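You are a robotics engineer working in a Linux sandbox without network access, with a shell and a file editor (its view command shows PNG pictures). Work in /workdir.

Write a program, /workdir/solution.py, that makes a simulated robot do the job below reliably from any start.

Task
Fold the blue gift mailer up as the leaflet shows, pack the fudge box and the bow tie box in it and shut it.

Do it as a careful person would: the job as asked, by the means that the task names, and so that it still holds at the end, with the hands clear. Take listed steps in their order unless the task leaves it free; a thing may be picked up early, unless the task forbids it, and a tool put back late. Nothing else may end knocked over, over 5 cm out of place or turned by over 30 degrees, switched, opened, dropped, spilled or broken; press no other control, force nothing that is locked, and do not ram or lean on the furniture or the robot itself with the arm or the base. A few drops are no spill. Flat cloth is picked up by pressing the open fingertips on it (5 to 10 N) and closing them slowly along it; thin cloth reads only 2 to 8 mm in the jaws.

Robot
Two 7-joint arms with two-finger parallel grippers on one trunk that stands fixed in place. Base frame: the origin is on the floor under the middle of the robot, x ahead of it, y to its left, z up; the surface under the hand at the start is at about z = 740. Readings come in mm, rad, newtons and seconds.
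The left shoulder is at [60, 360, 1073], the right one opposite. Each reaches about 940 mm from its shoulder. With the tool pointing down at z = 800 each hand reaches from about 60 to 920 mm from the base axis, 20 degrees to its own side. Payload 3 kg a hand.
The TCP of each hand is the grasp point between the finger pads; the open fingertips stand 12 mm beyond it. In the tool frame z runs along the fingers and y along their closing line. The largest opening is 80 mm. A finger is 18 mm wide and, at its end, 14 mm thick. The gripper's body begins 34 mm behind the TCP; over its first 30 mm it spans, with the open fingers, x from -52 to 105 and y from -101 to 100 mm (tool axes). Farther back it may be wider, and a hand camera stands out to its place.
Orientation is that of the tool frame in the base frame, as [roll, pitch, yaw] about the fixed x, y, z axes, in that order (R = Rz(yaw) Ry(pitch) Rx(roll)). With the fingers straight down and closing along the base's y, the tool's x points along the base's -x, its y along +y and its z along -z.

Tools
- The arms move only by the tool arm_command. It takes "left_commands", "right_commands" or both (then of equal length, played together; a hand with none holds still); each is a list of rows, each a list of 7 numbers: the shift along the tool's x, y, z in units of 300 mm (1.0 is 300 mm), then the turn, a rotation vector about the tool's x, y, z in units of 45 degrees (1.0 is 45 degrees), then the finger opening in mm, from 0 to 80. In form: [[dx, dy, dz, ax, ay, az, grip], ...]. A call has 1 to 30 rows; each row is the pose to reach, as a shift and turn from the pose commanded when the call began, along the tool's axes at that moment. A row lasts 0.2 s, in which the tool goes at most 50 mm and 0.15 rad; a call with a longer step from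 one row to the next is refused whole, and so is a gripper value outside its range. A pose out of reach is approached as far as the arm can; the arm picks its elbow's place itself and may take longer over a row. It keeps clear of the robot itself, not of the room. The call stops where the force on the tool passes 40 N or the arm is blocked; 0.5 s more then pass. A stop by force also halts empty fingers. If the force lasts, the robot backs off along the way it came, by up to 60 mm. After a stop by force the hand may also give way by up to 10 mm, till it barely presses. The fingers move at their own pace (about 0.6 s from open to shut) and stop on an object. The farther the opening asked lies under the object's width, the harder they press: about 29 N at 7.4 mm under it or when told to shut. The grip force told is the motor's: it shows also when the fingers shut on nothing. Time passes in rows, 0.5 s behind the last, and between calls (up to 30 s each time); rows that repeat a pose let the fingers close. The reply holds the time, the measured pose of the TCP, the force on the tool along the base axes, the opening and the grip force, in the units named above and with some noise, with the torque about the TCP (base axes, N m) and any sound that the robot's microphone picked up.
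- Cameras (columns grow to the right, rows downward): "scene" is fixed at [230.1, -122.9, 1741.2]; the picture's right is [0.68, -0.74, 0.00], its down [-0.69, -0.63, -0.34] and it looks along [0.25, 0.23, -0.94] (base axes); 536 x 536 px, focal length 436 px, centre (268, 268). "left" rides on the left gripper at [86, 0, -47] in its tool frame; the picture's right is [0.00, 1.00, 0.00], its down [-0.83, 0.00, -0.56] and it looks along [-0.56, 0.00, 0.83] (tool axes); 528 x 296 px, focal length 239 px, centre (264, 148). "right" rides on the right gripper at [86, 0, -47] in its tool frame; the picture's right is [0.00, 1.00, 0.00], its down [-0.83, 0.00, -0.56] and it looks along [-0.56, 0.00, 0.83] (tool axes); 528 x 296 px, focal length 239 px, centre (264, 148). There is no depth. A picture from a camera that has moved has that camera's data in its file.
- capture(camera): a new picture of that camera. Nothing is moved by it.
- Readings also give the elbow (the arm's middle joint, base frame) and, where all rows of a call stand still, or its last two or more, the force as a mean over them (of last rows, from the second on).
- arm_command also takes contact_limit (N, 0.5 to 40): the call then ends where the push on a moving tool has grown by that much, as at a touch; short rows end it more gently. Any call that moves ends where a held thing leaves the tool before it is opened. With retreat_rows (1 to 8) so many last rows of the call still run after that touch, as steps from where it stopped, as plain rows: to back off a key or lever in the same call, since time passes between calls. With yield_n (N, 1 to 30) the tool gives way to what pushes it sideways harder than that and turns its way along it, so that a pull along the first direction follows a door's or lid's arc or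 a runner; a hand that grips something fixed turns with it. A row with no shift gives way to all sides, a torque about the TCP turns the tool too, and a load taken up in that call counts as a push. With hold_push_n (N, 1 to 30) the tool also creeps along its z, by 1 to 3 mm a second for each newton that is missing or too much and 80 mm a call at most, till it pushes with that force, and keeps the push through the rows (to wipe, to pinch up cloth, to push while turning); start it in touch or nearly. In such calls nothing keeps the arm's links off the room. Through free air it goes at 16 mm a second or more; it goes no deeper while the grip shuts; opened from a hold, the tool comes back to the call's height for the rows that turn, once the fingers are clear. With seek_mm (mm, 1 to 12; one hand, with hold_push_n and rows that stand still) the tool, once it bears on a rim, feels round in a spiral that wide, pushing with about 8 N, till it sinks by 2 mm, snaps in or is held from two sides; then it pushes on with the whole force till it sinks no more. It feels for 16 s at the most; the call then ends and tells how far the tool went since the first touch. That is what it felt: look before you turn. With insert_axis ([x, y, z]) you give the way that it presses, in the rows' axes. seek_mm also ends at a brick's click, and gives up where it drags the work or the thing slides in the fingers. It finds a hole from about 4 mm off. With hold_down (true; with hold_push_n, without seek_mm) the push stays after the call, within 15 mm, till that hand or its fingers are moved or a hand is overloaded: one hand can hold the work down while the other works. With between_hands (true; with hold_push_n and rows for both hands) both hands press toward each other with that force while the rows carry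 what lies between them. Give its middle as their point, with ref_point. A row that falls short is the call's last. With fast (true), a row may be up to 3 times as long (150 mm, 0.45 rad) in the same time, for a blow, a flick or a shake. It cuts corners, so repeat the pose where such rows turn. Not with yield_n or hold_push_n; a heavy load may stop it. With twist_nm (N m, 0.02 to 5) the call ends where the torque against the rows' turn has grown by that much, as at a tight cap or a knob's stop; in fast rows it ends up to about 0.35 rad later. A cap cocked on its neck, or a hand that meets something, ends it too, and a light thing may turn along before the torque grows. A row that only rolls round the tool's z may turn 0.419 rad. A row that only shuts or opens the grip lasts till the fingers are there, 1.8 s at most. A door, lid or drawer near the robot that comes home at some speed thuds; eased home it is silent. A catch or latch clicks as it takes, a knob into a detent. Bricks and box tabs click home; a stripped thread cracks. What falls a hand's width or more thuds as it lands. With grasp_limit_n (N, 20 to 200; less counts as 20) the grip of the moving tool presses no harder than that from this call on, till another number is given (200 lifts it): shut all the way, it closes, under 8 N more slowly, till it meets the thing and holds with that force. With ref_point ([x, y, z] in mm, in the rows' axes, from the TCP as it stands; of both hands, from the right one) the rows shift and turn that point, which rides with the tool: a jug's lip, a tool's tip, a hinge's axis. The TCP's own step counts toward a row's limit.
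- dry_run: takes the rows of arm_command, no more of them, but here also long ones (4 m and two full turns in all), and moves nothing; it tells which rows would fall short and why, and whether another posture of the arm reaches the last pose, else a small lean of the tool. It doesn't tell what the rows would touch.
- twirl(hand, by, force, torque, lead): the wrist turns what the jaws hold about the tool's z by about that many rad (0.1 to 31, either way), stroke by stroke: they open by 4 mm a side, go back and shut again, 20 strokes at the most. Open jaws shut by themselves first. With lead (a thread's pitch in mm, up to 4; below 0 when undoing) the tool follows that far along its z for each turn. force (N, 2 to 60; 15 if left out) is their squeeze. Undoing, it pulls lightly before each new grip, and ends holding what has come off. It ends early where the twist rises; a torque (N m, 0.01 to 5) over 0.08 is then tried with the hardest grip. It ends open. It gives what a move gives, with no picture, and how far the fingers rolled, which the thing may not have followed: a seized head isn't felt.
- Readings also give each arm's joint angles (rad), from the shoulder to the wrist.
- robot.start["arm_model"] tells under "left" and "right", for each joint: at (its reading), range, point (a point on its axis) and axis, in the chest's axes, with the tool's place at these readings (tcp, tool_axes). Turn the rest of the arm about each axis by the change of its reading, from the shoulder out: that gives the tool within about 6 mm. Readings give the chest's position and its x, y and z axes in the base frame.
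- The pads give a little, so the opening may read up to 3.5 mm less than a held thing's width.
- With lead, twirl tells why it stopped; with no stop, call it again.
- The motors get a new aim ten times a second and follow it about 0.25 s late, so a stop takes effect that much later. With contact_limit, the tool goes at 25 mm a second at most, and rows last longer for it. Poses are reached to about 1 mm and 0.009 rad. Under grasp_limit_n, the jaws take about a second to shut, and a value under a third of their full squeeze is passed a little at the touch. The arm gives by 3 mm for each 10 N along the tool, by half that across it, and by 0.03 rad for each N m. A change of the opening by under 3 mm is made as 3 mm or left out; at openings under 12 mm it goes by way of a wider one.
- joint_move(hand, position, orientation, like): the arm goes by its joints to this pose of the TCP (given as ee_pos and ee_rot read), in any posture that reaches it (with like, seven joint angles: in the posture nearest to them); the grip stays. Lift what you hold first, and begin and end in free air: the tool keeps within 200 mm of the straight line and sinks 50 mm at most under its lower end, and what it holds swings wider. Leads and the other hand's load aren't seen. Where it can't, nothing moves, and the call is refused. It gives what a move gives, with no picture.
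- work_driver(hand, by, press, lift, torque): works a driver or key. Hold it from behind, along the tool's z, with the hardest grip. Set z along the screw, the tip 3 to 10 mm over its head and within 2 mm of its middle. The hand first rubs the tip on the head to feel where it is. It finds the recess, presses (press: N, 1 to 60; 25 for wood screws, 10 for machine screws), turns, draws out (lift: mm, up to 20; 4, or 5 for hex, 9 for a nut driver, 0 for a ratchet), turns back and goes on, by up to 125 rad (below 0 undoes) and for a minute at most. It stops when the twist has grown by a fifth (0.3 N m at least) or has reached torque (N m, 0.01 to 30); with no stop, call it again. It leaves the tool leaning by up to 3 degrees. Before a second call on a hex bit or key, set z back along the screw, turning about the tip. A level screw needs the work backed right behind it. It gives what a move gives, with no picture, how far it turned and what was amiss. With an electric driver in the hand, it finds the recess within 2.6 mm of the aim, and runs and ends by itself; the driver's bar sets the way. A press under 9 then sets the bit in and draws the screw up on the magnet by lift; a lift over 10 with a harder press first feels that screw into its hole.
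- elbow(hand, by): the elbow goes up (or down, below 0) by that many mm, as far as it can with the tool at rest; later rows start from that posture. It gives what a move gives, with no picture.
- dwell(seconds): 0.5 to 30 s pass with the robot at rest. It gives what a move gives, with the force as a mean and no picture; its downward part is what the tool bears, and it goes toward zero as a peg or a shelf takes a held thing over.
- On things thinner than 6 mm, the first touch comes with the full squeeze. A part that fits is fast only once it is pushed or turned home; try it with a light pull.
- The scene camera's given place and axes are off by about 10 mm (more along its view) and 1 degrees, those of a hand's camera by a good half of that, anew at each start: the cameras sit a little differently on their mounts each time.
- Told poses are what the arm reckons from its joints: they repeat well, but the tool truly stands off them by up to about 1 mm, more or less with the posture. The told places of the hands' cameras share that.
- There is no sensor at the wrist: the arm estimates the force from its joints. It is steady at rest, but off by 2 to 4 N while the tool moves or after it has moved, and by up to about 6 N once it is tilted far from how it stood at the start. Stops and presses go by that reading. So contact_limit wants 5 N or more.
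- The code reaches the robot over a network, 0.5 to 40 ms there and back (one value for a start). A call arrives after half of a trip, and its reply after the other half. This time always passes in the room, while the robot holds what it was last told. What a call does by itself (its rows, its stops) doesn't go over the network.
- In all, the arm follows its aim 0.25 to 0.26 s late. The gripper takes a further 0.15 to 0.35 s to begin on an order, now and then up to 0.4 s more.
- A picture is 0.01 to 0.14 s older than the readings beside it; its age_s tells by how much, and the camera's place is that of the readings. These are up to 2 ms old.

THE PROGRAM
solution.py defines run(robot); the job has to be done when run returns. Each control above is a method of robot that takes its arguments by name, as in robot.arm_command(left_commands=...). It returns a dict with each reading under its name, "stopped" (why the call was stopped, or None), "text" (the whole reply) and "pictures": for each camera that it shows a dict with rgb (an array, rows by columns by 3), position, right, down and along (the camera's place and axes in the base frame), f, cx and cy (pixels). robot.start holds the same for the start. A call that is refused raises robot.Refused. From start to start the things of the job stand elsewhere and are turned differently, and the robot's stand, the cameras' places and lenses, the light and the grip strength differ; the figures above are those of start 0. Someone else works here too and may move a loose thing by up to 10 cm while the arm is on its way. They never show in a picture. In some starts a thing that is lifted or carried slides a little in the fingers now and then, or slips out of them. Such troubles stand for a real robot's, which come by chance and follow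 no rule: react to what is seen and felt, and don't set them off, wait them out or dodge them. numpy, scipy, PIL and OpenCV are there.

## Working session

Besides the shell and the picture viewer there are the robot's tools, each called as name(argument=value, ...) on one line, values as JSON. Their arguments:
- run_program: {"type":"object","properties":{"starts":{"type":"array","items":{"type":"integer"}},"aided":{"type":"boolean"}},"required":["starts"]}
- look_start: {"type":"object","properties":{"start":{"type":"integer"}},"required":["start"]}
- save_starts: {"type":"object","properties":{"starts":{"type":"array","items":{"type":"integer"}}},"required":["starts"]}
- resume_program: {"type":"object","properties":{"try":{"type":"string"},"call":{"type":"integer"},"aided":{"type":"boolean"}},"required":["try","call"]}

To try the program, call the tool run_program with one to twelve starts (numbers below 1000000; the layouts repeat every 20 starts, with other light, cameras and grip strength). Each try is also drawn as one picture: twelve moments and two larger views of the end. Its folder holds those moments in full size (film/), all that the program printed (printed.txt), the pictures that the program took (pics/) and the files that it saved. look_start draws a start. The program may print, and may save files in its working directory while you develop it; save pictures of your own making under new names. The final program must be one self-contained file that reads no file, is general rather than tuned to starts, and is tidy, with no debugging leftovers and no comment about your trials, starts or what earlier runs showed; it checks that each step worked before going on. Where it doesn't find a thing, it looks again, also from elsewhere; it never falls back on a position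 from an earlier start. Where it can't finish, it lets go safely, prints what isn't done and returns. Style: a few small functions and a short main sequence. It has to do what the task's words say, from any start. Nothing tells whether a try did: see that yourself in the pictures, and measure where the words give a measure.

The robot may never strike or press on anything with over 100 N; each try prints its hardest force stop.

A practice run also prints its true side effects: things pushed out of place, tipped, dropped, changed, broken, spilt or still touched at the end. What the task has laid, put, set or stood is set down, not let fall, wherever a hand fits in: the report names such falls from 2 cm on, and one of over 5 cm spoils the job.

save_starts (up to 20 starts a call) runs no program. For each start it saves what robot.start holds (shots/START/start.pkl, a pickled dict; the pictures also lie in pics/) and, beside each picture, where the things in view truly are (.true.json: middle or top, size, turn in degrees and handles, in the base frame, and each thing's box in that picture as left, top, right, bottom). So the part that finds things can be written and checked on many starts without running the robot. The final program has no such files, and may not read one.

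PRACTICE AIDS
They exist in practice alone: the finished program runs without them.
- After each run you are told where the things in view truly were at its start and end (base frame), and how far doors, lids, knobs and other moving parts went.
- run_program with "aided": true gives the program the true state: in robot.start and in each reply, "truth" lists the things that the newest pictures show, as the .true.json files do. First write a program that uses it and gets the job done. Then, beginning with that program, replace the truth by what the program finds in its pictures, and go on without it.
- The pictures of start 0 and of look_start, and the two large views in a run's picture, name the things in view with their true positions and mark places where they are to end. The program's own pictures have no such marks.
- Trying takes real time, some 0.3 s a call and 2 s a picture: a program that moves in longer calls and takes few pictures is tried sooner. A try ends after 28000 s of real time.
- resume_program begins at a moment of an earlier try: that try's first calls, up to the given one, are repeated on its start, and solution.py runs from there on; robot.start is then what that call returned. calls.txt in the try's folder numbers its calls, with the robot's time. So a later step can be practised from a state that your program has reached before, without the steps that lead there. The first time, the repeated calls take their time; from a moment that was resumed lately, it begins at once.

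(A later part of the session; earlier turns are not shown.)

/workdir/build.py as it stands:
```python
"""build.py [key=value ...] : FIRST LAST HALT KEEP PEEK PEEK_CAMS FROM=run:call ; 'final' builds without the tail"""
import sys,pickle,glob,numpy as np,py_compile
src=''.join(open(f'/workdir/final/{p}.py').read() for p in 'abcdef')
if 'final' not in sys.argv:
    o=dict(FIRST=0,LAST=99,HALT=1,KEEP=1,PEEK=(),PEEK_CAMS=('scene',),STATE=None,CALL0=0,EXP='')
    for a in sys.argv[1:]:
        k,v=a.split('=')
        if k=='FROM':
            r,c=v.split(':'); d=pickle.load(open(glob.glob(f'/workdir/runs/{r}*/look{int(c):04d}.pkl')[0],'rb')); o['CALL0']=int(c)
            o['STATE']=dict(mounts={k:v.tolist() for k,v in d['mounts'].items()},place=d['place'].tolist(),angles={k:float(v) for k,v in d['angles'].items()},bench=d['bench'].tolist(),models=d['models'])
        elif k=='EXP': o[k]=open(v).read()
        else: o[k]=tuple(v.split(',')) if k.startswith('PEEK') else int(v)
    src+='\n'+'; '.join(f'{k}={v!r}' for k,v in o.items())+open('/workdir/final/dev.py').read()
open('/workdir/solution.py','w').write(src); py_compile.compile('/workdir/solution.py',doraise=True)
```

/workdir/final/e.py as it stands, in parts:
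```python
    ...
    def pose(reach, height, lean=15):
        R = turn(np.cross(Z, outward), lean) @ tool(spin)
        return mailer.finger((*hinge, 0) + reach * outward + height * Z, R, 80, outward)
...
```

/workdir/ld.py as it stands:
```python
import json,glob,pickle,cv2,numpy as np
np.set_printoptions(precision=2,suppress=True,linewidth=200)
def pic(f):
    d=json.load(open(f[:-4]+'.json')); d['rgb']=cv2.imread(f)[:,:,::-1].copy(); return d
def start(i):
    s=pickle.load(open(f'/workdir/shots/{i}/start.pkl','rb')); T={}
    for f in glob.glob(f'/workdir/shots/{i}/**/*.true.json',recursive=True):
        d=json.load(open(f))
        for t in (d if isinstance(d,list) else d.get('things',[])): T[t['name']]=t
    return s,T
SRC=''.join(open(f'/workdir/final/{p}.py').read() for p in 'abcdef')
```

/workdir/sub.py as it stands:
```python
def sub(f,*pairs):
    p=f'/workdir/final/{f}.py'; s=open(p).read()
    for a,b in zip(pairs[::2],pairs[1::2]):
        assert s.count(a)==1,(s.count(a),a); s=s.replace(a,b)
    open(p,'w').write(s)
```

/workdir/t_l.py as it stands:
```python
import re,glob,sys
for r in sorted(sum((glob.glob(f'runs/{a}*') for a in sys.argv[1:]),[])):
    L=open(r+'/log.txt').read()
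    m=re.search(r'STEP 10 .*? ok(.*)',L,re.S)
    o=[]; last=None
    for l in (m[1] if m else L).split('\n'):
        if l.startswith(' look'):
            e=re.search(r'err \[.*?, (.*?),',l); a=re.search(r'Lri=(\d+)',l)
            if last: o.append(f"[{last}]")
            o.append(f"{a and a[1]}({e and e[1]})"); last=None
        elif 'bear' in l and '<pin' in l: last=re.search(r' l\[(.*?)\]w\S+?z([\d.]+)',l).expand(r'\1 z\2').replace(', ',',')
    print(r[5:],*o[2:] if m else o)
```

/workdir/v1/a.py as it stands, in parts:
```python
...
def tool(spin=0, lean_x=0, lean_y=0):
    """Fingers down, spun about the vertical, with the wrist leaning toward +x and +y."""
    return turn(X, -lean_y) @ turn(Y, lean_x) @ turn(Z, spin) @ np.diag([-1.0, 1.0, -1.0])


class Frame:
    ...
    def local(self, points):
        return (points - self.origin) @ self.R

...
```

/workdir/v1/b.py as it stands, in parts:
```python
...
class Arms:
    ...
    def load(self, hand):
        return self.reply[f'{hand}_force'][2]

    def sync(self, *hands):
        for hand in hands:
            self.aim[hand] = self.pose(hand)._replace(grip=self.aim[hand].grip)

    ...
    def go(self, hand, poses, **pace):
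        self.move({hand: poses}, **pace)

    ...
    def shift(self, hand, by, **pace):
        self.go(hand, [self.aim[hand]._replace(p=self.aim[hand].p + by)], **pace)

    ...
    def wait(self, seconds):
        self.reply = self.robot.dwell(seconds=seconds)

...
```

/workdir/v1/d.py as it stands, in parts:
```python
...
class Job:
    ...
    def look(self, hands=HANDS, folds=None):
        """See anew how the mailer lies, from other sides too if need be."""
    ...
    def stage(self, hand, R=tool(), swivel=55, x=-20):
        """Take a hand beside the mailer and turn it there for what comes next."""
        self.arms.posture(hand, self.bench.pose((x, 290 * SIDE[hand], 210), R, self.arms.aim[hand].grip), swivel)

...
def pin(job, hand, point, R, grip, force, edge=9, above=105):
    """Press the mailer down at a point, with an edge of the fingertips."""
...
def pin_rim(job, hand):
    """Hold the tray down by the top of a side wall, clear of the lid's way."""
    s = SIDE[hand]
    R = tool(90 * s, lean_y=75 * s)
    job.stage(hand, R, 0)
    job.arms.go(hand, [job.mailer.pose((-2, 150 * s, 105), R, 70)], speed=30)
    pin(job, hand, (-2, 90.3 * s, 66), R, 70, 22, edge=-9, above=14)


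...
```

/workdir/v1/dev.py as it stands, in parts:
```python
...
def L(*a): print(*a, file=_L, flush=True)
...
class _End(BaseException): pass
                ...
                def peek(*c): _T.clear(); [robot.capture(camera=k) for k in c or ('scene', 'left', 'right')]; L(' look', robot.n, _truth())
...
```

View /workdir/m.png

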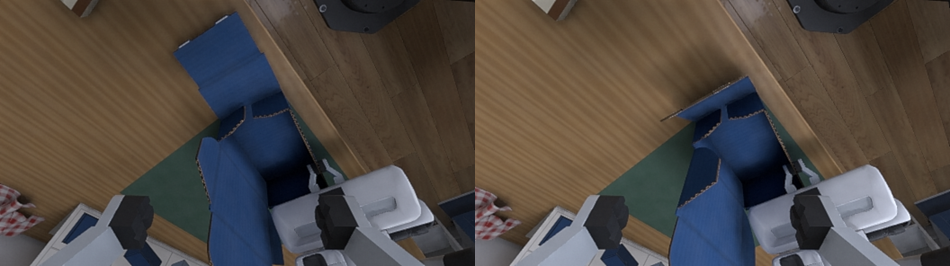

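```bash
cd /workdir && cp v1/e.py v1/f.py final/ && cat > exp_pin.py <<'E'
R = tool(90, lean_y=75)
job.stage('left', R, 0)
arms.go('left', [job.mailer.pose((-2, 150, 105), R, 70)], speed=30)
for y in (96.5,95.5,94.5,93.5,92.5,91.5,90.3):
    try: pin(job, 'left', (-2, y, 66), R, 70, 22, edge=-9, above=14)
    except Stuck as e: L('stuck',e)
    arms.wait(3); p,Q,_=arms.pose('left'); L('Y',y,job.mailer.local(p+Q@(-9,0,12)).round(1))
    peek('right')
    arms.shift('left',3*Z,speed=3); arms.shift('left',12*Z,speed=5); arms.sync('left')
E
python3 build.py FROM=104_start55:445 EXP=exp_pin.py
```

```text
(no output)
```

resume_program(try="104_start55", call=445, aided=true)

```text
start 55: the program ran to its end; ended at 876 s after 81 calls; force stops 0; side effects: none; picture: runs/106_start55/film.png
truly, at the start (base frame, mm): blue gift mailer middle [443.0, -29.0, 741.0], turned -111.0 degrees; fudge box middle [507.0, -274.0, 749.0], turned 2.0 degrees; blue gift mailer inside top [447.0, -30.0, 743.0], turned -111.0 degrees; bow tie box middle [479.0, 362.0, 749.0], turned 79.0 degrees; blue gift mailer right lid wing middle [570.0, -189.0, 741.0], turned to 0.0 degrees (shut 90.0, open 0.0); blue gift mailer right back ear middle [484.0, -167.0, 741.0], turned to 0.0 degrees (shut 90.0, open 0.0); blue gift mailer left inner wall middle [511.0, 153.0, 741.0], turned to 0.0 degrees (shut 90.0, open 0.0); blue gift mailer tuck flap middle [684.0, -119.0, 741.0], turned to 0.0 degrees (shut 90.0, open 0.0); blue gift mailer lid middle [606.0, -90.0, 741.0], turned to -0.0 degrees (shut 90.0, open 0.0); blue gift mailer left wall top middle [499.0, 121.0, 741.0], turned to 0.0 degrees (shut 90.0, open 0.0); gift mailer leaflet middle [910.0,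 107.0, 873.0], turned -85.0 degrees; blue gift mailer right inner wall middle [375.0, -211.0, 741.0], turned to 0.0 degrees (shut 90.0, open 0.0); blue gift mailer right wall top middle [387.0, -179.0, 741.0], turned to 0.0 degrees (shut 90.0, open 0.0); blue gift mailer left back ear middle [564.0, 48.0, 741.0], turned to 0.0 degrees (shut 90.0, open 0.0); blue gift mailer right outer wall middle [399.0, -146.0, 741.0], turned to -0.0 degrees (shut 90.0, open 0.0); blue gift mailer left outer wall middle [487.0, 88.0, 741.0], turned to -0.0 degrees (shut 90.0, open 0.0)
truly, at the end (base frame, mm): blue gift mailer middle [457.0, 4.0, 741.0], turned -88.0 degrees; fudge box middle [462.0, -340.0, 749.0], turned 0.0 degrees; blue gift mailer inside top [461.0, 4.0, 743.0], turned -88.0 degrees; blue gift mailer left wall top middle [454.0, 94.0, 805.0], turned to 89.3 degrees (shut 90.0, open 0.0); blue gift mailer left outer wall middle [454.0, 98.0, 773.0], turned to 89.6 degrees (shut 90.0, open 0.0); blue gift mailer left inner wall middle [454.0, 91.0, 774.0], turned to 90.0 degrees (shut 90.0, open 0.0); blue gift mailer left back ear middle [486.0, 95.0, 772.0], turned to 89.5 degrees (shut 90.0, open 0.0); blue gift mailer left lid wing middle [489.0, 87.0, 860.0], turned to 90.5 degrees (shut 90.0, open 0.0); blue gift mailer front wall middle [401.0, 2.0, 773.0], turned to 89.4 degrees (shut 90.0, open 0.0); blue gift mailer back wall middle [514.0, 6.0, 773.0], turned to 89.5 degrees (shut 90.0, open 0.0); blue gift mailer lid middle [516.0, 6.0, 859.0], turned to -0.8 degrees (shut 90.0, open 0.0); blue gift mailer right lid wing middle [495.0, -76.0, 860.0], turned to 91.8 degrees (shut 90.0, open 0.0); blue gift mailer tuck flap middle [517.0, 6.0,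 942.0], turned to 0.0 degrees (shut 90.0, open 0.0); blue gift mailer right inner wall middle [461.0, -82.0, 774.0], turned to 91.0 degrees (shut 90.0, open 0.0); blue gift mailer right wall top middle [461.0, -86.0, 805.0], turned to 88.3 degrees (shut 90.0, open 0.0); blue gift mailer right outer wall middle [461.0, -89.0, 773.0], turned to 89.6 degrees (shut 90.0, open 0.0)
truly, parts that move: blue gift mailer right lid wing turns from 90 (shut) to 0 (open) degrees: 0 at the start, -2.9 to 155.3 on the way, 91.8 at the end; blue gift mailer right back ear turns from 90 (shut) to 0 (open) degrees: 0 at the start, -1 to 143.1 on the way, 89.5 at the end; blue gift mailer left inner wall turns from 90 (shut) to 0 (open) degrees: 0 at the start, 0 to 109.9 on the way, 90 at the end; blue gift mailer tuck flap turns from 90 (shut) to 0 (open) degrees: 0 at the start, -1.9 to 2.9 on the way, 0 at the end; blue gift mailer lid turns from 90 (shut) to 0 (open) degrees: -0 at the start, -2 to 14.7 on the way, -0.8 at the end; blue gift mailer left wall top turns from 90 (shut) to 0 (open) degrees: 0 at the start, -0.8 to 98.4 on the way, 89.3 at the end; blue gift mailer right inner wall turns from 90 (shut) to 0 (open) degrees: 0 at the start, 0 to 120.6 on the way, 91 at the end; blue gift mailer right wall top turns from 90 (shut) to 0 (open) degrees: 0 at the start, 0 to 89.6 on the way, 88.3 at the end
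```

```bash
cd /workdir && grep -E "^Y|wait|look|stuck|stopped" runs/106_start55/log.txt | sed 's/ r\[.*//; s/, /,/g' | cut -c1-150
```

```text
stuck nothing bears the hand
  # 457 wait:293<<module>:7 l[1,0,1]w69.8g0z39.4
Y 96.5 [-1.7 96.8 39.6]
 look 458 [457.0,10.0] 2 t0 ba=90 fr=89 Lbe=90 Lfe=90 Lli=90 Lwi=91 Lwa=90 Lri=90 Rli=91 Rwi=92
stuck nothing bears the hand
  # 468 wait:293<<module>:7 l[0,2,0]w69.8g0z39.0
Y 95.5 [-2.8 95.6 39.2]
 look 469 [457.0,9.0] 2 t0 ba=90 fr=89 Lbe=90 Lfe=90 Lli=90 Lwi=91 Lwa=90 Lri=90 Rli=91 Rwi=92
stuck nothing bears the hand
  # 479 wait:293<<module>:7 l[1,1,1]w69.8g0z39.0
Y 94.5 [-2.  94.6 39.2]
 look 480 [457.0,8.0] 2 t0 ba=90 fr=89 Lbe=90 Lfe=90 Lli=90 Lwi=91 Lwa=90 Lri=90 Rli=91 Rwi=92
stuck nothing bears the hand
  # 490 wait:293<<module>:7 l[2,0,0]w69.8g0z38.7
Y 93.5 [-1.9 93.1 38.9]
 look 491 [457.0,7.0] 2 t0 ba=90 fr=89 Lbe=90 Lfe=90 Lli=90 Lwi=91 Lwa=90 Lri=90 Rli=91 Rwi=92
stuck nothing bears the hand
  # 501 wait:293<<module>:7 l[0,0,1]w69.8g0z38.3
Y 92.5 [-2.2 92.2 38.5]
 look 502 [457.0,6.0] 2 t0 ba=90 fr=89 Lbe=90 Lfe=90 Lli=90 Lwi=91 Lwa=90 Lri=89 Rli=91 Rwi=92
stuck nothing bears the hand
  # 512 wait:293<<module>:7 l[1,1,-1]w69.8g0z38.6
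Y 91.5 [-1.7 91.5 38.8]
 look 513 [457.0,5.0] 2 t0 ba=90 fr=89 Lbe=90 Lfe=90 Lli=90 Lwi=91 Lwa=90 Lri=89 Rli=91 Rwi=92
stuck nothing bears the hand
  # 523 wait:293<<module>:7 l[1,1,0]w69.8g0z38.2
Y 90.3 [-1.6 90.6 38.4]
 look 524 [457.0,4.0] 2 t0 ba=90 fr=89 Lbe=90 Lfe=90 Lli=90 Lwi=90 Lwa=90 Lri=89 Rli=91 Rwi=92
```

```bash
cd /workdir && cat > exp_pin.py <<'E'
R = tool(90, lean_y=75)
job.stage('left', R, 0)
arms.go('left', [job.mailer.pose((-2, 150, 105), R, 70)], speed=30)
for y in (92.3,93.1,93.9,94.7,91.5,90.3):
    bad=0
    try: pin(job, 'left', (-2, y, 66), R, 70, 22, edge=-9, above=14)
    except Stuck as e: L('stuck',e); bad=1
    arms.wait(8); p,Q,_=arms.pose('left'); L('Y',y,job.mailer.local(p+Q@(-9,0,12)).round(1),job.mailer.place.round(1))
    peek('right')
    arms.shift('left',3*Z,speed=3); arms.shift('left',(12+28*bad)*Z,speed=5); arms.sync('left')
    if bad: job.look(['right'])
E
python3 build.py FROM=104_start55:445 EXP=exp_pin.py
```

```text
(no output)
```

resume_program(try="104_start55", call=445, aided=true)

```text
start 55: the program ran to its end; ended at 873 s after 58 calls; force stops 0; side effects: none; picture: runs/107_start55/film.png
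truly, at the start (base frame, mm): blue gift mailer middle [443.0, -29.0, 741.0], turned -111.0 degrees; fudge box middle [507.0, -274.0, 749.0], turned 2.0 degrees; blue gift mailer inside top [447.0, -30.0, 743.0], turned -111.0 degrees; bow tie box middle [479.0, 362.0, 749.0], turned 79.0 degrees; blue gift mailer right lid wing middle [570.0, -189.0, 741.0], turned to 0.0 degrees (shut 90.0, open 0.0); blue gift mailer right back ear middle [484.0, -167.0, 741.0], turned to 0.0 degrees (shut 90.0, open 0.0); blue gift mailer left inner wall middle [511.0, 153.0, 741.0], turned to 0.0 degrees (shut 90.0, open 0.0); blue gift mailer tuck flap middle [684.0, -119.0, 741.0], turned to 0.0 degrees (shut 90.0, open 0.0); blue gift mailer lid middle [606.0, -90.0, 741.0], turned to -0.0 degrees (shut 90.0, open 0.0); blue gift mailer left wall top middle [499.0, 121.0, 741.0], turned to 0.0 degrees (shut 90.0, open 0.0); gift mailer leaflet middle [910.0, 107.0, 873.0], turned -85.0 degrees; blue gift mailer right inner wall middle [375.0, -211.0, 741.0], turned to 0.0 degrees (shut 90.0, open 0.0); blue gift mailer right wall top middle [387.0, -179.0, 741.0], turned to 0.0 degrees (shut 90.0, open 0.0); blue gift mailer left back ear middle [564.0, 48.0, 741.0], turned to 0.0 degrees (shut 90.0, open 0.0); blue gift mailer right outer wall middle [399.0, -146.0, 741.0], turned to -0.0 degrees (shut 90.0, open 0.0); blue gift mailer left outer wall middle [487.0, 88.0, 741.0], turned to -0.0 degrees (shut 90.0, open 0.0)
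truly, at the end (base frame, mm): blue gift mailer middle [457.0, 8.0, 742.0], turned -88.0 degrees; fudge box middle [462.0, -340.0, 749.0], turned 0.0 degrees; blue gift mailer inside top [461.0, 8.0, 743.0], turned -88.0 degrees; bow tie box middle [479.0, 362.0, 749.0], turned 79.0 degrees; blue gift mailer left wall top middle [454.0, 98.0, 804.0], turned to 94.9 degrees (shut 90.0, open 0.0); blue gift mailer left outer wall middle [454.0, 101.0, 773.0], turned to 89.6 degrees (shut 90.0, open 0.0); blue gift mailer left lid wing middle [489.0, 91.0, 860.0], turned to 90.6 degrees (shut 90.0, open 0.0); blue gift mailer left inner wall middle [454.0, 95.0, 773.0], turned to 85.4 degrees (shut 90.0, open 0.0); blue gift mailer lid middle [515.0, 10.0, 859.0], turned to -0.8 degrees (shut 90.0, open 0.0); blue gift mailer front wall middle [400.0, 6.0, 773.0], turned to 89.4 degrees (shut 90.0, open 0.0); blue gift mailer back wall middle [513.0, 10.0, 773.0], turned to 89.5 degrees (shut 90.0, open 0.0); blue gift mailer tuck flap middle [516.0, 10.0, 942.0], turned to 0.0 degrees (shut 90.0, open 0.0); blue gift mailer right lid wing middle [494.0, -72.0, 860.0], turned to 91.9 degrees (shut 90.0, open 0.0); blue gift mailer right wall top middle [460.0, -82.0, 805.0], turned to 88.3 degrees (shut 90.0, open 0.0); blue gift mailer right inner wall middle [459.0, -79.0, 774.0], turned to 91.1 degrees (shut 90.0, open 0.0); blue gift mailer right outer wall middle [460.0, -86.0, 773.0], turned to 89.6 degrees (shut 90.0, open 0.0)
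truly, parts that move: blue gift mailer right lid wing turns from 90 (shut) to 0 (open) degrees: 0 at the start, 0 to 92 on the way, 91.9 at the end; blue gift mailer right back ear turns from 90 (shut) to 0 (open) degrees: 0 at the start, 0 to 0 on the way, 0 at the end; blue gift mailer left inner wall turns from 90 (shut) to 0 (open) degrees: 0 at the start, 0 to 89.8 on the way, 85.4 at the end; blue gift mailer tuck flap turns from 90 (shut) to 0 (open) degrees: 0 at the start, 0 to 0 on the way, 0 at the end; blue gift mailer lid turns from 90 (shut) to 0 (open) degrees: -0 at the start, -0.8 to -0 on the way, -0.8 at the end; blue gift mailer left wall top turns from 90 (shut) to 0 (open) degrees: 0 at the start, 0 to 94.9 on the way, 94.9 at the end; blue gift mailer right inner wall turns from 90 (shut) to 0 (open) degrees: 0 at the start, 0 to 91.1 on the way, 91.1 at the end; blue gift mailer right wall top turns from 90 (shut) to 0 (open) degrees: 0 at the start, 0 to 88.3 on the way, 88.3 at the end
```

```bash
cd /workdir && grep -E "^Y|wait|^ look|stuck|stopped" $(ls -d runs/*_start55 | tail -1)/log.txt | sed 's/ r\[.*//; s/, /,/g' | cut -c1-150
```

```text
  # 454 wait:293<<module>:8 l[0,2,24]w69.8g0z63.5
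Y 92.3 [-0.1 92.  63.8] [458.3  14.2   2. ]
 look 455 [457.0,13.0] 2 t0 ba=90 fr=89 Lli=90 Lwi=91 Lwa=90 Lri=90 Rli=91 Rwi=92 Rwa=90 Rri=88
  # 462 wait:293<<module>:8 l[1,1,22]w69.8g0z63.5
Y 93.1 [-1.  92.4 63.9] [458.3  14.2   2. ]
 look 463 [457.0,12.0] 2 t0 ba=90 fr=89 Lli=90 Lwi=91 Lwa=90 Lri=90 Rli=91 Rwi=92 Rwa=90 Rri=88
  # 470 wait:293<<module>:8 l[-1,1,23]w69.8g0z63.5
Y 93.9 [-0.3 92.3 63.8] [458.3  14.2   2. ]
 look 471 [457.0,12.0] 2 t0 ba=90 fr=89 Lli=90 Lwi=91 Lwa=90 Lri=90 Rli=91 Rwi=92 Rwa=90 Rri=88
stuck nothing bears the hand
  # 481 wait:293<<module>:8 l[-1,0,-2]w69.8g0z39.3
Y 94.7 [-2.2 94.  39.5] [458.3  14.2   2. ]
 look 482 [457.0,8.0] 2 t0 ba=90 fr=89 Lli=90 Lwi=91 Lwa=90 Lri=90 Rli=91 Rwi=92 Rwa=90 Rri=88
 look 487 [0.0] err [1.1,-0.2,0.2] [457.0,8.0] 2 t0 ba=90 fr=89 Lli=90 Lwi=91 Lwa=90 Lri=90 Rli=91 Rwi=92 Rwa=90 Rri=88 | off: 
  # 492 wait:293<<module>:8 l[0,2,19]w69.8g0z65.1
Y 91.5 [-0.2 90.9 65.4] [458.1   7.8   2.2]
 look 493 [457.0,8.0] 2 t0 ba=90 fr=89 Lli=90 Lwi=91 Lwa=90 Lri=90 Rli=91 Rwi=92 Rwa=90 Rri=88
  # 500 wait:293<<module>:8 l[0,-1,22]w69.8g0z64.8
Y 90.3 [-0.3 88.4 65.2] [458.1   7.8   2.2]
 look 501 [457.0,8.0] 2 t0 ba=90 fr=89 Lli=85 Lwi=91 Lwa=90 Lri=95 Rli=91 Rwi=92 Rwa=90 Rri=88
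```

```bash
cd /workdir && python3 - <<'E'
from sub import sub
sub('d',"(-2, 90.3 * s, 66)","(-2, 92.7 * s, 65)","above=14)","above=15)","Hold the tray down by the top of a side wall, clear of the lid's way.","Hold the tray down by the outer edge of a side wall's top, clear of the lid's way.")
from ld import *
import re
for r in sorted(glob.glob('runs/099*')+glob.glob('runs/104*')):
    log=open(r+'/log.txt').read(); o=[]
    for s,n in re.findall(r'STEP (12|15|16) .*? call (\d+)',log):
        d=pickle.load(open(f'{r}/look{int(n):04d}.pkl','rb')); o.append(str((d['place']-d['prior'][0]).round(1).tolist()).replace(' ',''))
    print(r[5:],*o[:3])
E
python3 build.py FROM=104_start55:445 FIRST=12 KEEP=0
```

```text
099_start21 [-0.9,-0.7,-0.8] [0.6,0.7,0.0] [0.9,-0.0,-0.7]
099_start30 [-0.9,0.8,-0.7] [1.5,0.8,-0.2] [0.3,0.2,0.1]
099_start31 [0.0,0.7,-0.4] [0.1,0.5,0.1] [0.2,0.6,-0.3]
099_start33 [-1.7,0.8,-0.8] [0.4,0.6,-0.6] [-5.4,-3.6,-3.2]
099_start34 [-1.6,0.9,-0.9] [0.7,0.4,-0.3] [0.6,0.5,-0.0]
099_start35 [0.9,-2.5,0.1] [-95.9,-23.2,-13.5] [-96.3,-12.8,-1.0]
104_start36 [-1.5,1.4,-1.1] [-0.5,0.8,-0.3] [-0.7,-0.2,-0.2]
104_start37 [1.7,0.7,-0.4] [1.6,0.9,-0.7] [1.0,0.2,-0.6]
104_start38 [-0.4,1.2,-0.4] [0.0,0.6,-0.0] [0.2,0.2,-0.2]
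104_start39 [0.2,1.2,-0.3] [0.1,1.0,-0.2] [-0.0,0.0,-0.2]
104_start53 [-0.9,3.2,0.1] [-0.1,0.6,-0.3] [-0.2,0.0,0.2]
104_start55 [-0.8,0.4,-0.6] [-0.3,1.7,-0.0] [-0.1,0.1,-0.1]
```

resume_program(try="104_start55", call=445, aided=true)

```text
start 55: the program ran to its end; ended at 999 s after 143 calls; force stops 0; side effects: none; picture: runs/108_start55/film.png
truly, at the start (base frame, mm): blue gift mailer middle [443.0, -29.0, 741.0], turned -111.0 degrees; fudge box middle [507.0, -274.0, 749.0], turned 2.0 degrees; blue gift mailer inside top [447.0, -30.0, 743.0], turned -111.0 degrees; bow tie box middle [479.0, 362.0, 749.0], turned 79.0 degrees; blue gift mailer right lid wing middle [570.0, -189.0, 741.0], turned to 0.0 degrees (shut 90.0, open 0.0); blue gift mailer right back ear middle [484.0, -167.0, 741.0], turned to 0.0 degrees (shut 90.0, open 0.0); blue gift mailer left inner wall middle [511.0, 153.0, 741.0], turned to 0.0 degrees (shut 90.0, open 0.0); blue gift mailer tuck flap middle [684.0, -119.0, 741.0], turned to 0.0 degrees (shut 90.0, open 0.0); blue gift mailer lid middle [606.0, -90.0, 741.0], turned to -0.0 degrees (shut 90.0, open 0.0); blue gift mailer left wall top middle [499.0, 121.0, 741.0], turned to 0.0 degrees (shut 90.0, open 0.0); gift mailer leaflet middle [910.0, 107.0, 873.0], turned -85.0 degrees; blue gift mailer right inner wall middle [375.0, -211.0, 741.0], turned to 0.0 degrees (shut 90.0, open 0.0); blue gift mailer right wall top middle [387.0, -179.0, 741.0], turned to 0.0 degrees (shut 90.0, open 0.0); blue gift mailer left back ear middle [564.0, 48.0, 741.0], turned to 0.0 degrees (shut 90.0, open 0.0); blue gift mailer right outer wall middle [399.0, -146.0, 741.0], turned to -0.0 degrees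 (shut 90.0, open 0.0); blue gift mailer left outer wall middle [487.0, 88.0, 741.0], turned to -0.0 degrees (shut 90.0, open 0.0)
truly, at the end (base frame, mm): blue gift mailer left wall top middle [453.0, 102.0, 805.0], turned to 89.7 degrees (shut 90.0, open 0.0); blue gift mailer right wall top middle [460.0, -79.0, 805.0], turned to 88.2 degrees (shut 90.0, open 0.0); blue gift mailer left lid wing middle [454.0, 93.0, 779.0], turned to 90.6 degrees (shut 90.0, open 0.0); blue gift mailer right lid wing middle [460.0, -70.0, 779.0], turned to 91.9 degrees (shut 90.0, open 0.0); blue gift mailer left outer wall middle [453.0, 105.0, 773.0], turned to 89.6 degrees (shut 90.0, open 0.0); blue gift mailer right outer wall middle [460.0, -82.0, 773.0], turned to 89.6 degrees (shut 90.0, open 0.0); blue gift mailer left inner wall middle [454.0, 98.0, 774.0], turned to 89.7 degrees (shut 90.0, open 0.0); blue gift mailer right inner wall middle [459.0, -75.0, 774.0], turned to 91.1 degrees (shut 90.0, open 0.0); blue gift mailer lid middle [457.0, 12.0, 803.0], turned to 90.8 degrees (shut 90.0, open 0.0); blue gift mailer front wall middle [400.0, 10.0, 773.0], turned to 89.2 degrees (shut 90.0, open 0.0); blue gift mailer tuck flap middle [403.0, 10.0, 773.0], turned to 88.8 degrees (shut 90.0, open 0.0); blue gift mailer back wall middle [512.0, 13.0, 773.0], turned to 91.1 degrees (shut 90.0, open 0.0)
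truly, parts that move: blue gift mailer right lid wing turns from 90 (shut) to 0 (open) degrees: 0 at the start, 0 to 92 on the way, 91.9 at the end; blue gift mailer right back ear turns from 90 (shut) to 0 (open) degrees: 0 at the start, 0 to 0 on the way, 0 at the end; blue gift mailer left inner wall turns from 90 (shut) to 0 (open) degrees: 0 at the start, 0 to 89.7 on the way, 89.7 at the end; blue gift mailer tuck flap turns from 90 (shut) to 0 (open) degrees: 0 at the start, 0 to 115.6 on the way, 88.8 at the end; blue gift mailer lid turns from 90 (shut) to 0 (open) degrees: -0 at the start, -111.9 to 90.8 on the way, 90.8 at the end; blue gift mailer left wall top turns from 90 (shut) to 0 (open) degrees: 0 at the start, 0 to 89.8 on the way, 89.7 at the end; blue gift mailer right inner wall turns from 90 (shut) to 0 (open) degrees: 0 at the start, 0 to 91.1 on the way, 91.1 at the end; blue gift mailer right wall top turns from 90 (shut) to 0 (open) degrees: 0 at the start, 0 to 88.3 on the way, 88.2 at the end
done
```

```bash
cd /workdir && python3 lg.py 108 | cut -c1-260 | head; python3 t_l.py 108; python3 lg.py 108_start55 -v 0 999 | grep -E "^# [0-9]+ (wait:[0-9]+<)?(fold_flap|lower_lid|shut_lid)" | cut -c1-110
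```

```text
108_start55 bench 12:478 13:511 14:540 15:564 16:588 | err [(1.0, 1.8), (-0.6, 0.7), (-0.5, 0.2)] misfit 0.01
108_start55 90(0.3) [0,3,22 z63.6] 90(0.2) 90(0.2) 90(0.7) 90(-0.0) 90(-0.6) 90(0.2) [0,5,23 z63.5] 90(-0.6) 90(-0.3) [-1,4,21 z65.2] 90(-0.3) 90(-0.3)
# 461 fold_flap:1111 l[1,1,24]w69.8g0z63.6 r[0,1,1]w50.0g0z258.3
# 464 fold_flap:1114 l[1,2,22]w69.8g0z63.6 r[3,-1,3]w2.9g23z74.5
# 465 fold_flap:1114 l[1,2,22]w69.8g0z63.6 r[2,2,2]w2.9g23z40.4
# 466 wait:293<fold_flap:1117 l[1,2,22]w69.8g0z63.6 r[2,1,2]w2.9g23z40.5
# 468 fold_flap:1119 l[0,2,21]w69.8g0z63.6 r[0,0,0]w59.8g0z191.2
# 552 lower_lid:1168 l[-1,6,22]w69.8g0z63.5 r[1,-1,2]w79.9g0z109.1
# 553 lower_lid:1168 l[0,5,22]w69.8g0z63.5 r[1,0,2]w79.9g0z86.7
# 554 wait:293<lower_lid:1169 l[0,5,21]w69.8g0z63.5 r[2,1,2]w79.9g0z86.3
# 555 lower_lid:1170 l[2,4,22]w69.8g0z63.5 r[0,0,-2]w79.9g0z216.0
# 576 shut_lid:1187 l[0,1,18]w69.8g0z65.2 r[0,0,2]w48.6g2z81.7
# 577 shut_lid:1189 l[2,2,18]w69.8g0z65.2 r[1,1,3]w59.8g0z66.7
# 578 wait:293<shut_lid:1191 l[2,3,18]w69.8g0z65.2 r[1,2,2]w59.8g0z66.6
```

```bash
cd /workdir && python3 build.py final && mkdir -p v2 && cp final/*.py v2/ && cp solution.py good_v2.py && sed -n 1,32p solution.py && wc -l solution.py && awk 'length>120' solution.py | wc -l && (python3 -m pyflakes solution.py 2>&1 | head) ; grep -n -i "truth\|open(\|pickle\|start [0-9]\|try [0-9]" solution.py
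```

```text
"""Fold the gift mailer, pack the fudge box and the bow tie box in it, and shut it.

Lengths are in mm, angles in degrees and speeds in mm a row. The mailer's frame has its
origin on the table under the middle of the floor panel, x toward the lid and y to the left.
A crease springs back to a little over half of the angle it was held at, so every fold is
bent well past its place and held there for a moment.
"""
import re
from collections import namedtuple

import cv2
import numpy as np
from scipy.ndimage import map_coordinates
from scipy.optimize import least_squares
from scipy.spatial import cKDTree
from scipy.spatial.transform import Rotation

TABLE = 740.0
TIP = 12.0                      # from the TCP to the fingertips
HALF_CARD = 1.5
SET_SECONDS = 4.0               # how long a fold is held
WORK_ROOM = 305.0               # what the hands need to either side of the mailer
LIFT = 15.0                     # how high over the table a box is carried
PACK_X = 2.0                    # where the boxes go in the tray
X, Y, Z = np.eye(3)
HANDS = ('left', 'right')
SIDE = {'left': 1, 'right': -1}
OTHER = {'left': 'right', 'right': 'left'}

Pose = namedtuple('Pose', 'p R grip')


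1276 solution.py
0
python3.13: No module named pyflakes
```

run_program(starts=[100,101,102,103,104,105,106,107,108,109])

```text
start 100: the program ran to its end; ended at 979 s after 561 calls; force stops 0; side effects: none; picture: runs/109_start100/film.png
truly, at the start (base frame, mm): blue gift mailer middle [477.0, -78.0, 741.0], turned -117.0 degrees; fudge box middle [532.0, -311.0, 749.0], turned -83.0 degrees; blue gift mailer inside top [480.0, -80.0, 743.0], turned -117.0 degrees; bow tie box middle [506.0, 366.0, 749.0], turned -104.0 degrees; blue gift mailer left inner wall middle [565.0, 95.0, 741.0], turned to 0.0 degrees (shut 90.0, open 0.0); blue gift mailer left wall top middle [549.0, 65.0, 741.0], turned to 0.0 degrees (shut 90.0, open 0.0); blue gift mailer right inner wall middle [389.0, -251.0, 741.0], turned to 0.0 degrees (shut 90.0, open 0.0); blue gift mailer right wall top middle [404.0, -220.0, 741.0], turned to 0.0 degrees (shut 90.0, open 0.0); blue gift mailer right outer wall middle [420.0, -189.0, 741.0], turned to -0.0 degrees (shut 90.0, open 0.0); blue gift mailer right back ear middle [502.0, -220.0, 741.0], turned to 0.0 degrees (shut 90.0, open 0.0); blue gift mailer left outer wall middle [533.0, 34.0, 741.0], turned to -0.0 degrees (shut 90.0, open 0.0); blue gift mailer left front ear middle [452.0, 64.0, 741.0], turned to -0.0 degrees (shut 90.0, open 0.0); blue gift mailer right lid wing middle [585.0, -251.0, 741.0], turned to 0.0 degrees (shut 90.0, open 0.0); blue gift mailer right front ear middle [347.0, -141.0, 741.0], turned to -0.0 degrees (shut 90.0, open 0.0); blue gift mailer left back ear middle [606.0, -15.0, 741.0], turned to 0.0 degrees (shut 90.0, open 0.0); blue gift mailer back wall middle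 [555.0, -118.0, 741.0], turned to -0.0 degrees (shut 90.0, open 0.0)
truly, at the end (base frame, mm): blue gift mailer left wall top middle [456.0, 88.0, 804.0], turned to 93.9 degrees (shut 90.0, open 0.0); blue gift mailer right wall top middle [457.0, -93.0, 805.0], turned to 87.4 degrees (shut 90.0, open 0.0); blue gift mailer left lid wing middle [457.0, 79.0, 779.0], turned to 91.8 degrees (shut 90.0, open 0.0); blue gift mailer right lid wing middle [458.0, -84.0, 779.0], turned to 90.3 degrees (shut 90.0, open 0.0); blue gift mailer left outer wall middle [456.0, 91.0, 773.0], turned to 89.6 degrees (shut 90.0, open 0.0); blue gift mailer right outer wall middle [457.0, -96.0, 773.0], turned to 89.6 degrees (shut 90.0, open 0.0); blue gift mailer left inner wall middle [456.0, 84.0, 773.0], turned to 85.4 degrees (shut 90.0, open 0.0); blue gift mailer right inner wall middle [457.0, -89.0, 774.0], turned to 91.9 degrees (shut 90.0, open 0.0); blue gift mailer lid middle [457.0, -2.0, 802.0], turned to 91.3 degrees (shut 90.0, open 0.0); blue gift mailer front wall middle [400.0, -3.0, 773.0], turned to 89.3 degrees (shut 90.0, open 0.0); blue gift mailer back wall middle [513.0, -2.0, 773.0], turned to 91.1 degrees (shut 90.0, open 0.0)
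truly, parts that move: blue gift mailer left inner wall turns from 90 (shut) to 0 (open) degrees: 0 at the start, 0 to 103.2 on the way, 85.4 at the end; blue gift mailer left wall top turns from 90 (shut) to 0 (open) degrees: 0 at the start, -0.4 to 99 on the way, 93.9 at the end; blue gift mailer right inner wall turns from 90 (shut) to 0 (open) degrees: 0 at the start, 0 to 115.3 on the way, 91.9 at the end; blue gift mailer right wall top turns from 90 (shut) to 0 (open) degrees: 0 at the start, -0.4 to 88.7 on the way, 87.4 at the end; blue gift mailer right outer wall turns from 90 (shut) to 0 (open) degrees: -0 at the start, -0 to 93 on the way, 89.6 at the end; blue gift mailer right back ear turns from 90 (shut) to 0 (open) degrees: 0 at the start, -1.1 to 141 on the way, 89.5 at the end; blue gift mailer left outer wall turns from 90 (shut) to 0 (open) degrees: -0 at the start, -0 to 90.4 on the way, 89.6 at the end; blue gift mailer left front ear turns from 90 (shut) to 0 (open) degrees: -0 at the start, -6.6 to 147 on the way, 89.5 at the end
The mailer is folded, packed and shut.

start 101: the program ran to its end; ended at 958 s after 550 calls; force stops 0; side effects: none; picture: runs/109_start101/film.png
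truly, at the start (base frame, mm): blue gift mailer middle [513.0, -2.0, 741.0], turned -106.0 degrees; fudge box middle [547.0, -395.0, 749.0], turned 121.0 degrees; blue gift mailer inside top [517.0, -4.0, 743.0], turned -106.0 degrees; bow tie box middle [547.0, 296.0, 749.0], turned 93.0 degrees; blue gift mailer left inner wall middle [567.0, 184.0, 741.0], turned to 0.0 degrees (shut 90.0, open 0.0); blue gift mailer left wall top middle [558.0, 151.0, 741.0], turned to 0.0 degrees (shut 90.0, open 0.0); blue gift mailer left outer wall middle [548.0, 118.0, 741.0], turned to -0.0 degrees (shut 90.0, open 0.0); blue gift mailer left back ear middle [628.0, 84.0, 741.0], turned to 0.0 degrees (shut 90.0, open 0.0); blue gift mailer right inner wall middle [459.0, -189.0, 741.0], turned to 0.0 degrees (shut 90.0, open 0.0); blue gift mailer left front ear middle [462.0, 132.0, 741.0], turned to -0.0 degrees (shut 90.0, open 0.0); blue gift mailer right wall top middle [469.0, -156.0, 741.0], turned to 0.0 degrees (shut 90.0, open 0.0); blue gift mailer right outer wall middle [478.0, -123.0, 741.0], turned to -0.0 degrees (shut 90.0, open 0.0); blue gift mailer right back ear middle [564.0, -137.0, 741.0], turned to 0.0 degrees (shut 90.0, open 0.0); blue gift mailer left lid wing middle [710.0, 50.0, 741.0], turned to 0.0 degrees (shut 90.0, open 0.0); blue gift mailer right lid wing middle [652.0, -152.0, 741.0], turned to 0.0 degrees (shut 90.0, open 0.0); blue gift mailer right front ear middle [398.0, -89.0, 741.0], turned to -0.0 degrees (shut 90.0, open 0.0)
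truly, at the end (base frame, mm): blue gift mailer right wall top middle [461.0, -90.0, 805.0], turned to 88.4 degrees (shut 90.0, open 0.0); blue gift mailer left wall top middle [459.0, 91.0, 805.0], turned to 89.8 degrees (shut 90.0, open 0.0); blue gift mailer left lid wing middle [461.0, 82.0, 779.0], turned to 90.6 degrees (shut 90.0, open 0.0); blue gift mailer right lid wing middle [462.0, -81.0, 779.0], turned to 91.2 degrees (shut 90.0, open 0.0); blue gift mailer right outer wall middle [461.0, -93.0, 773.0], turned to 89.6 degrees (shut 90.0, open 0.0); blue gift mailer left outer wall middle [459.0, 94.0, 773.0], turned to 89.6 degrees (shut 90.0, open 0.0); blue gift mailer right inner wall middle [461.0, -86.0, 774.0], turned to 91.0 degrees (shut 90.0, open 0.0); blue gift mailer left inner wall middle [459.0, 87.0, 774.0], turned to 89.6 degrees (shut 90.0, open 0.0); blue gift mailer lid middle [461.0, 1.0, 802.0], turned to 91.3 degrees (shut 90.0, open 0.0); blue gift mailer front wall middle [403.0, 0.0, 773.0], turned to 89.3 degrees (shut 90.0, open 0.0); blue gift mailer tuck flap middle [406.0, 0.0, 772.0], turned to 88.3 degrees (shut 90.0, open 0.0); blue gift mailer back wall middle [516.0, 1.0, 773.0], turned to 91.1 degrees (shut 90.0, open 0.0)
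truly, parts that move: blue gift mailer left inner wall turns from 90 (shut) to 0 (open) degrees: 0 at the start, 0 to 106.1 on the way, 89.6 at the end; blue gift mailer left wall top turns from 90 (shut) to 0 (open) degrees: 0 at the start, -0.9 to 99.3 on the way, 89.8 at the end; blue gift mailer left outer wall turns from 90 (shut) to 0 (open) degrees: -0 at the start, -0.4 to 90.4 on the way, 89.6 at the end; blue gift mailer left back ear turns from 90 (shut) to 0 (open) degrees: 0 at the start, -3.6 to 142.1 on the way, 89.5 at the end; blue gift mailer right inner wall turns from 90 (shut) to 0 (open) degrees: 0 at the start, 0 to 118.5 on the way, 91 at the end; blue gift mailer left front ear turns from 90 (shut) to 0 (open) degrees: -0 at the start, -5.7 to 148 on the way, 89.5 at the end; blue gift mailer right wall top turns from 90 (shut) to 0 (open) degrees: 0 at the start, -0.8 to 89.7 on the way, 88.4 at the end; blue gift mailer right outer wall turns from 90 (shut) to 0 (open) degrees: -0 at the start, -0 to 93.1 on the way, 89.6 at the end
The mailer is folded, packed and shut.

start 102: the program ran to its end; ended at 1090 s after 662 calls; force stops 0; side effects: none; picture: runs/109_start102/film.png
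truly, at the start (base frame, mm): blue gift mailer middle [488.0, 8.0, 741.0], turned -117.0 degrees; fudge box middle [451.0, -329.0, 749.0], turned 45.0 degrees; blue gift mailer inside top [491.0, 6.0, 743.0], turned -117.0 degrees; bow tie box middle [455.0, 265.0, 749.0], turned -144.0 degrees; blue gift mailer left inner wall middle [575.0, 181.0, 741.0], turned to 0.0 degrees (shut 90.0, open 0.0); blue gift mailer left wall top middle [559.0, 150.0, 741.0], turned to 0.0 degrees (shut 90.0, open 0.0); blue gift mailer left outer wall middle [544.0, 119.0, 741.0], turned to -0.0 degrees (shut 90.0, open 0.0); blue gift mailer left front ear middle [462.0, 149.0, 741.0], turned to -0.0 degrees (shut 90.0, open 0.0); blue gift mailer left back ear middle [617.0, 71.0, 741.0], turned to 0.0 degrees (shut 90.0, open 0.0); blue gift mailer right lid wing middle [597.0, -165.0, 741.0], turned to 0.0 degrees (shut 90.0, open 0.0); blue gift mailer left lid wing middle [691.0, 23.0, 741.0], turned to 0.0 degrees (shut 90.0, open 0.0); blue gift mailer front wall middle [409.0, 47.0, 741.0], turned to 0.0 degrees (shut 90.0, open 0.0); blue gift mailer right back ear middle [514.0, -134.0, 741.0], turned to 0.0 degrees (shut 90.0, open 0.0); blue gift mailer tuck flap middle [718.0, -108.0, 741.0], turned to 0.0 degrees (shut 90.0, open 0.0); blue gift mailer back wall middle [567.0, -32.0, 741.0], turned to -0.0 degrees (shut 90.0, open 0.0); blue gift mailer lid middle [644.0, -71.0, 741.0], turned to -0.0 degrees (shut 90.0, open 0.0)
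truly, at the end (base frame, mm): blue gift mailer right wall top middle [455.0, -94.0, 805.0], turned to 88.9 degrees (shut 90.0, open 0.0); blue gift mailer left wall top middle [455.0, 86.0, 804.0], turned to 90.5 degrees (shut 90.0, open 0.0); blue gift mailer right lid wing middle [456.0, -85.0, 779.0], turned to 90.8 degrees (shut 90.0, open 0.0); blue gift mailer left lid wing middle [456.0, 78.0, 779.0], turned to 90.8 degrees (shut 90.0, open 0.0); blue gift mailer right outer wall middle [455.0, -97.0, 773.0], turned to 89.6 degrees (shut 90.0, open 0.0); blue gift mailer left outer wall middle [455.0, 90.0, 773.0], turned to 89.6 degrees (shut 90.0, open 0.0); blue gift mailer right inner wall middle [455.0, -90.0, 774.0], turned to 90.5 degrees (shut 90.0, open 0.0); blue gift mailer left inner wall middle [455.0, 83.0, 773.0], turned to 88.9 degrees (shut 90.0, open 0.0); blue gift mailer lid middle [456.0, -4.0, 802.0], turned to 91.2 degrees (shut 90.0, open 0.0); blue gift mailer front wall middle [398.0, -4.0, 773.0], turned to 89.2 degrees (shut 90.0, open 0.0); blue gift mailer tuck flap middle [401.0, -4.0, 772.0], turned to 88.4 degrees (shut 90.0, open 0.0); blue gift mailer back wall middle [511.0, -4.0, 773.0], turned to 91.2 degrees (shut 90.0, open 0.0)
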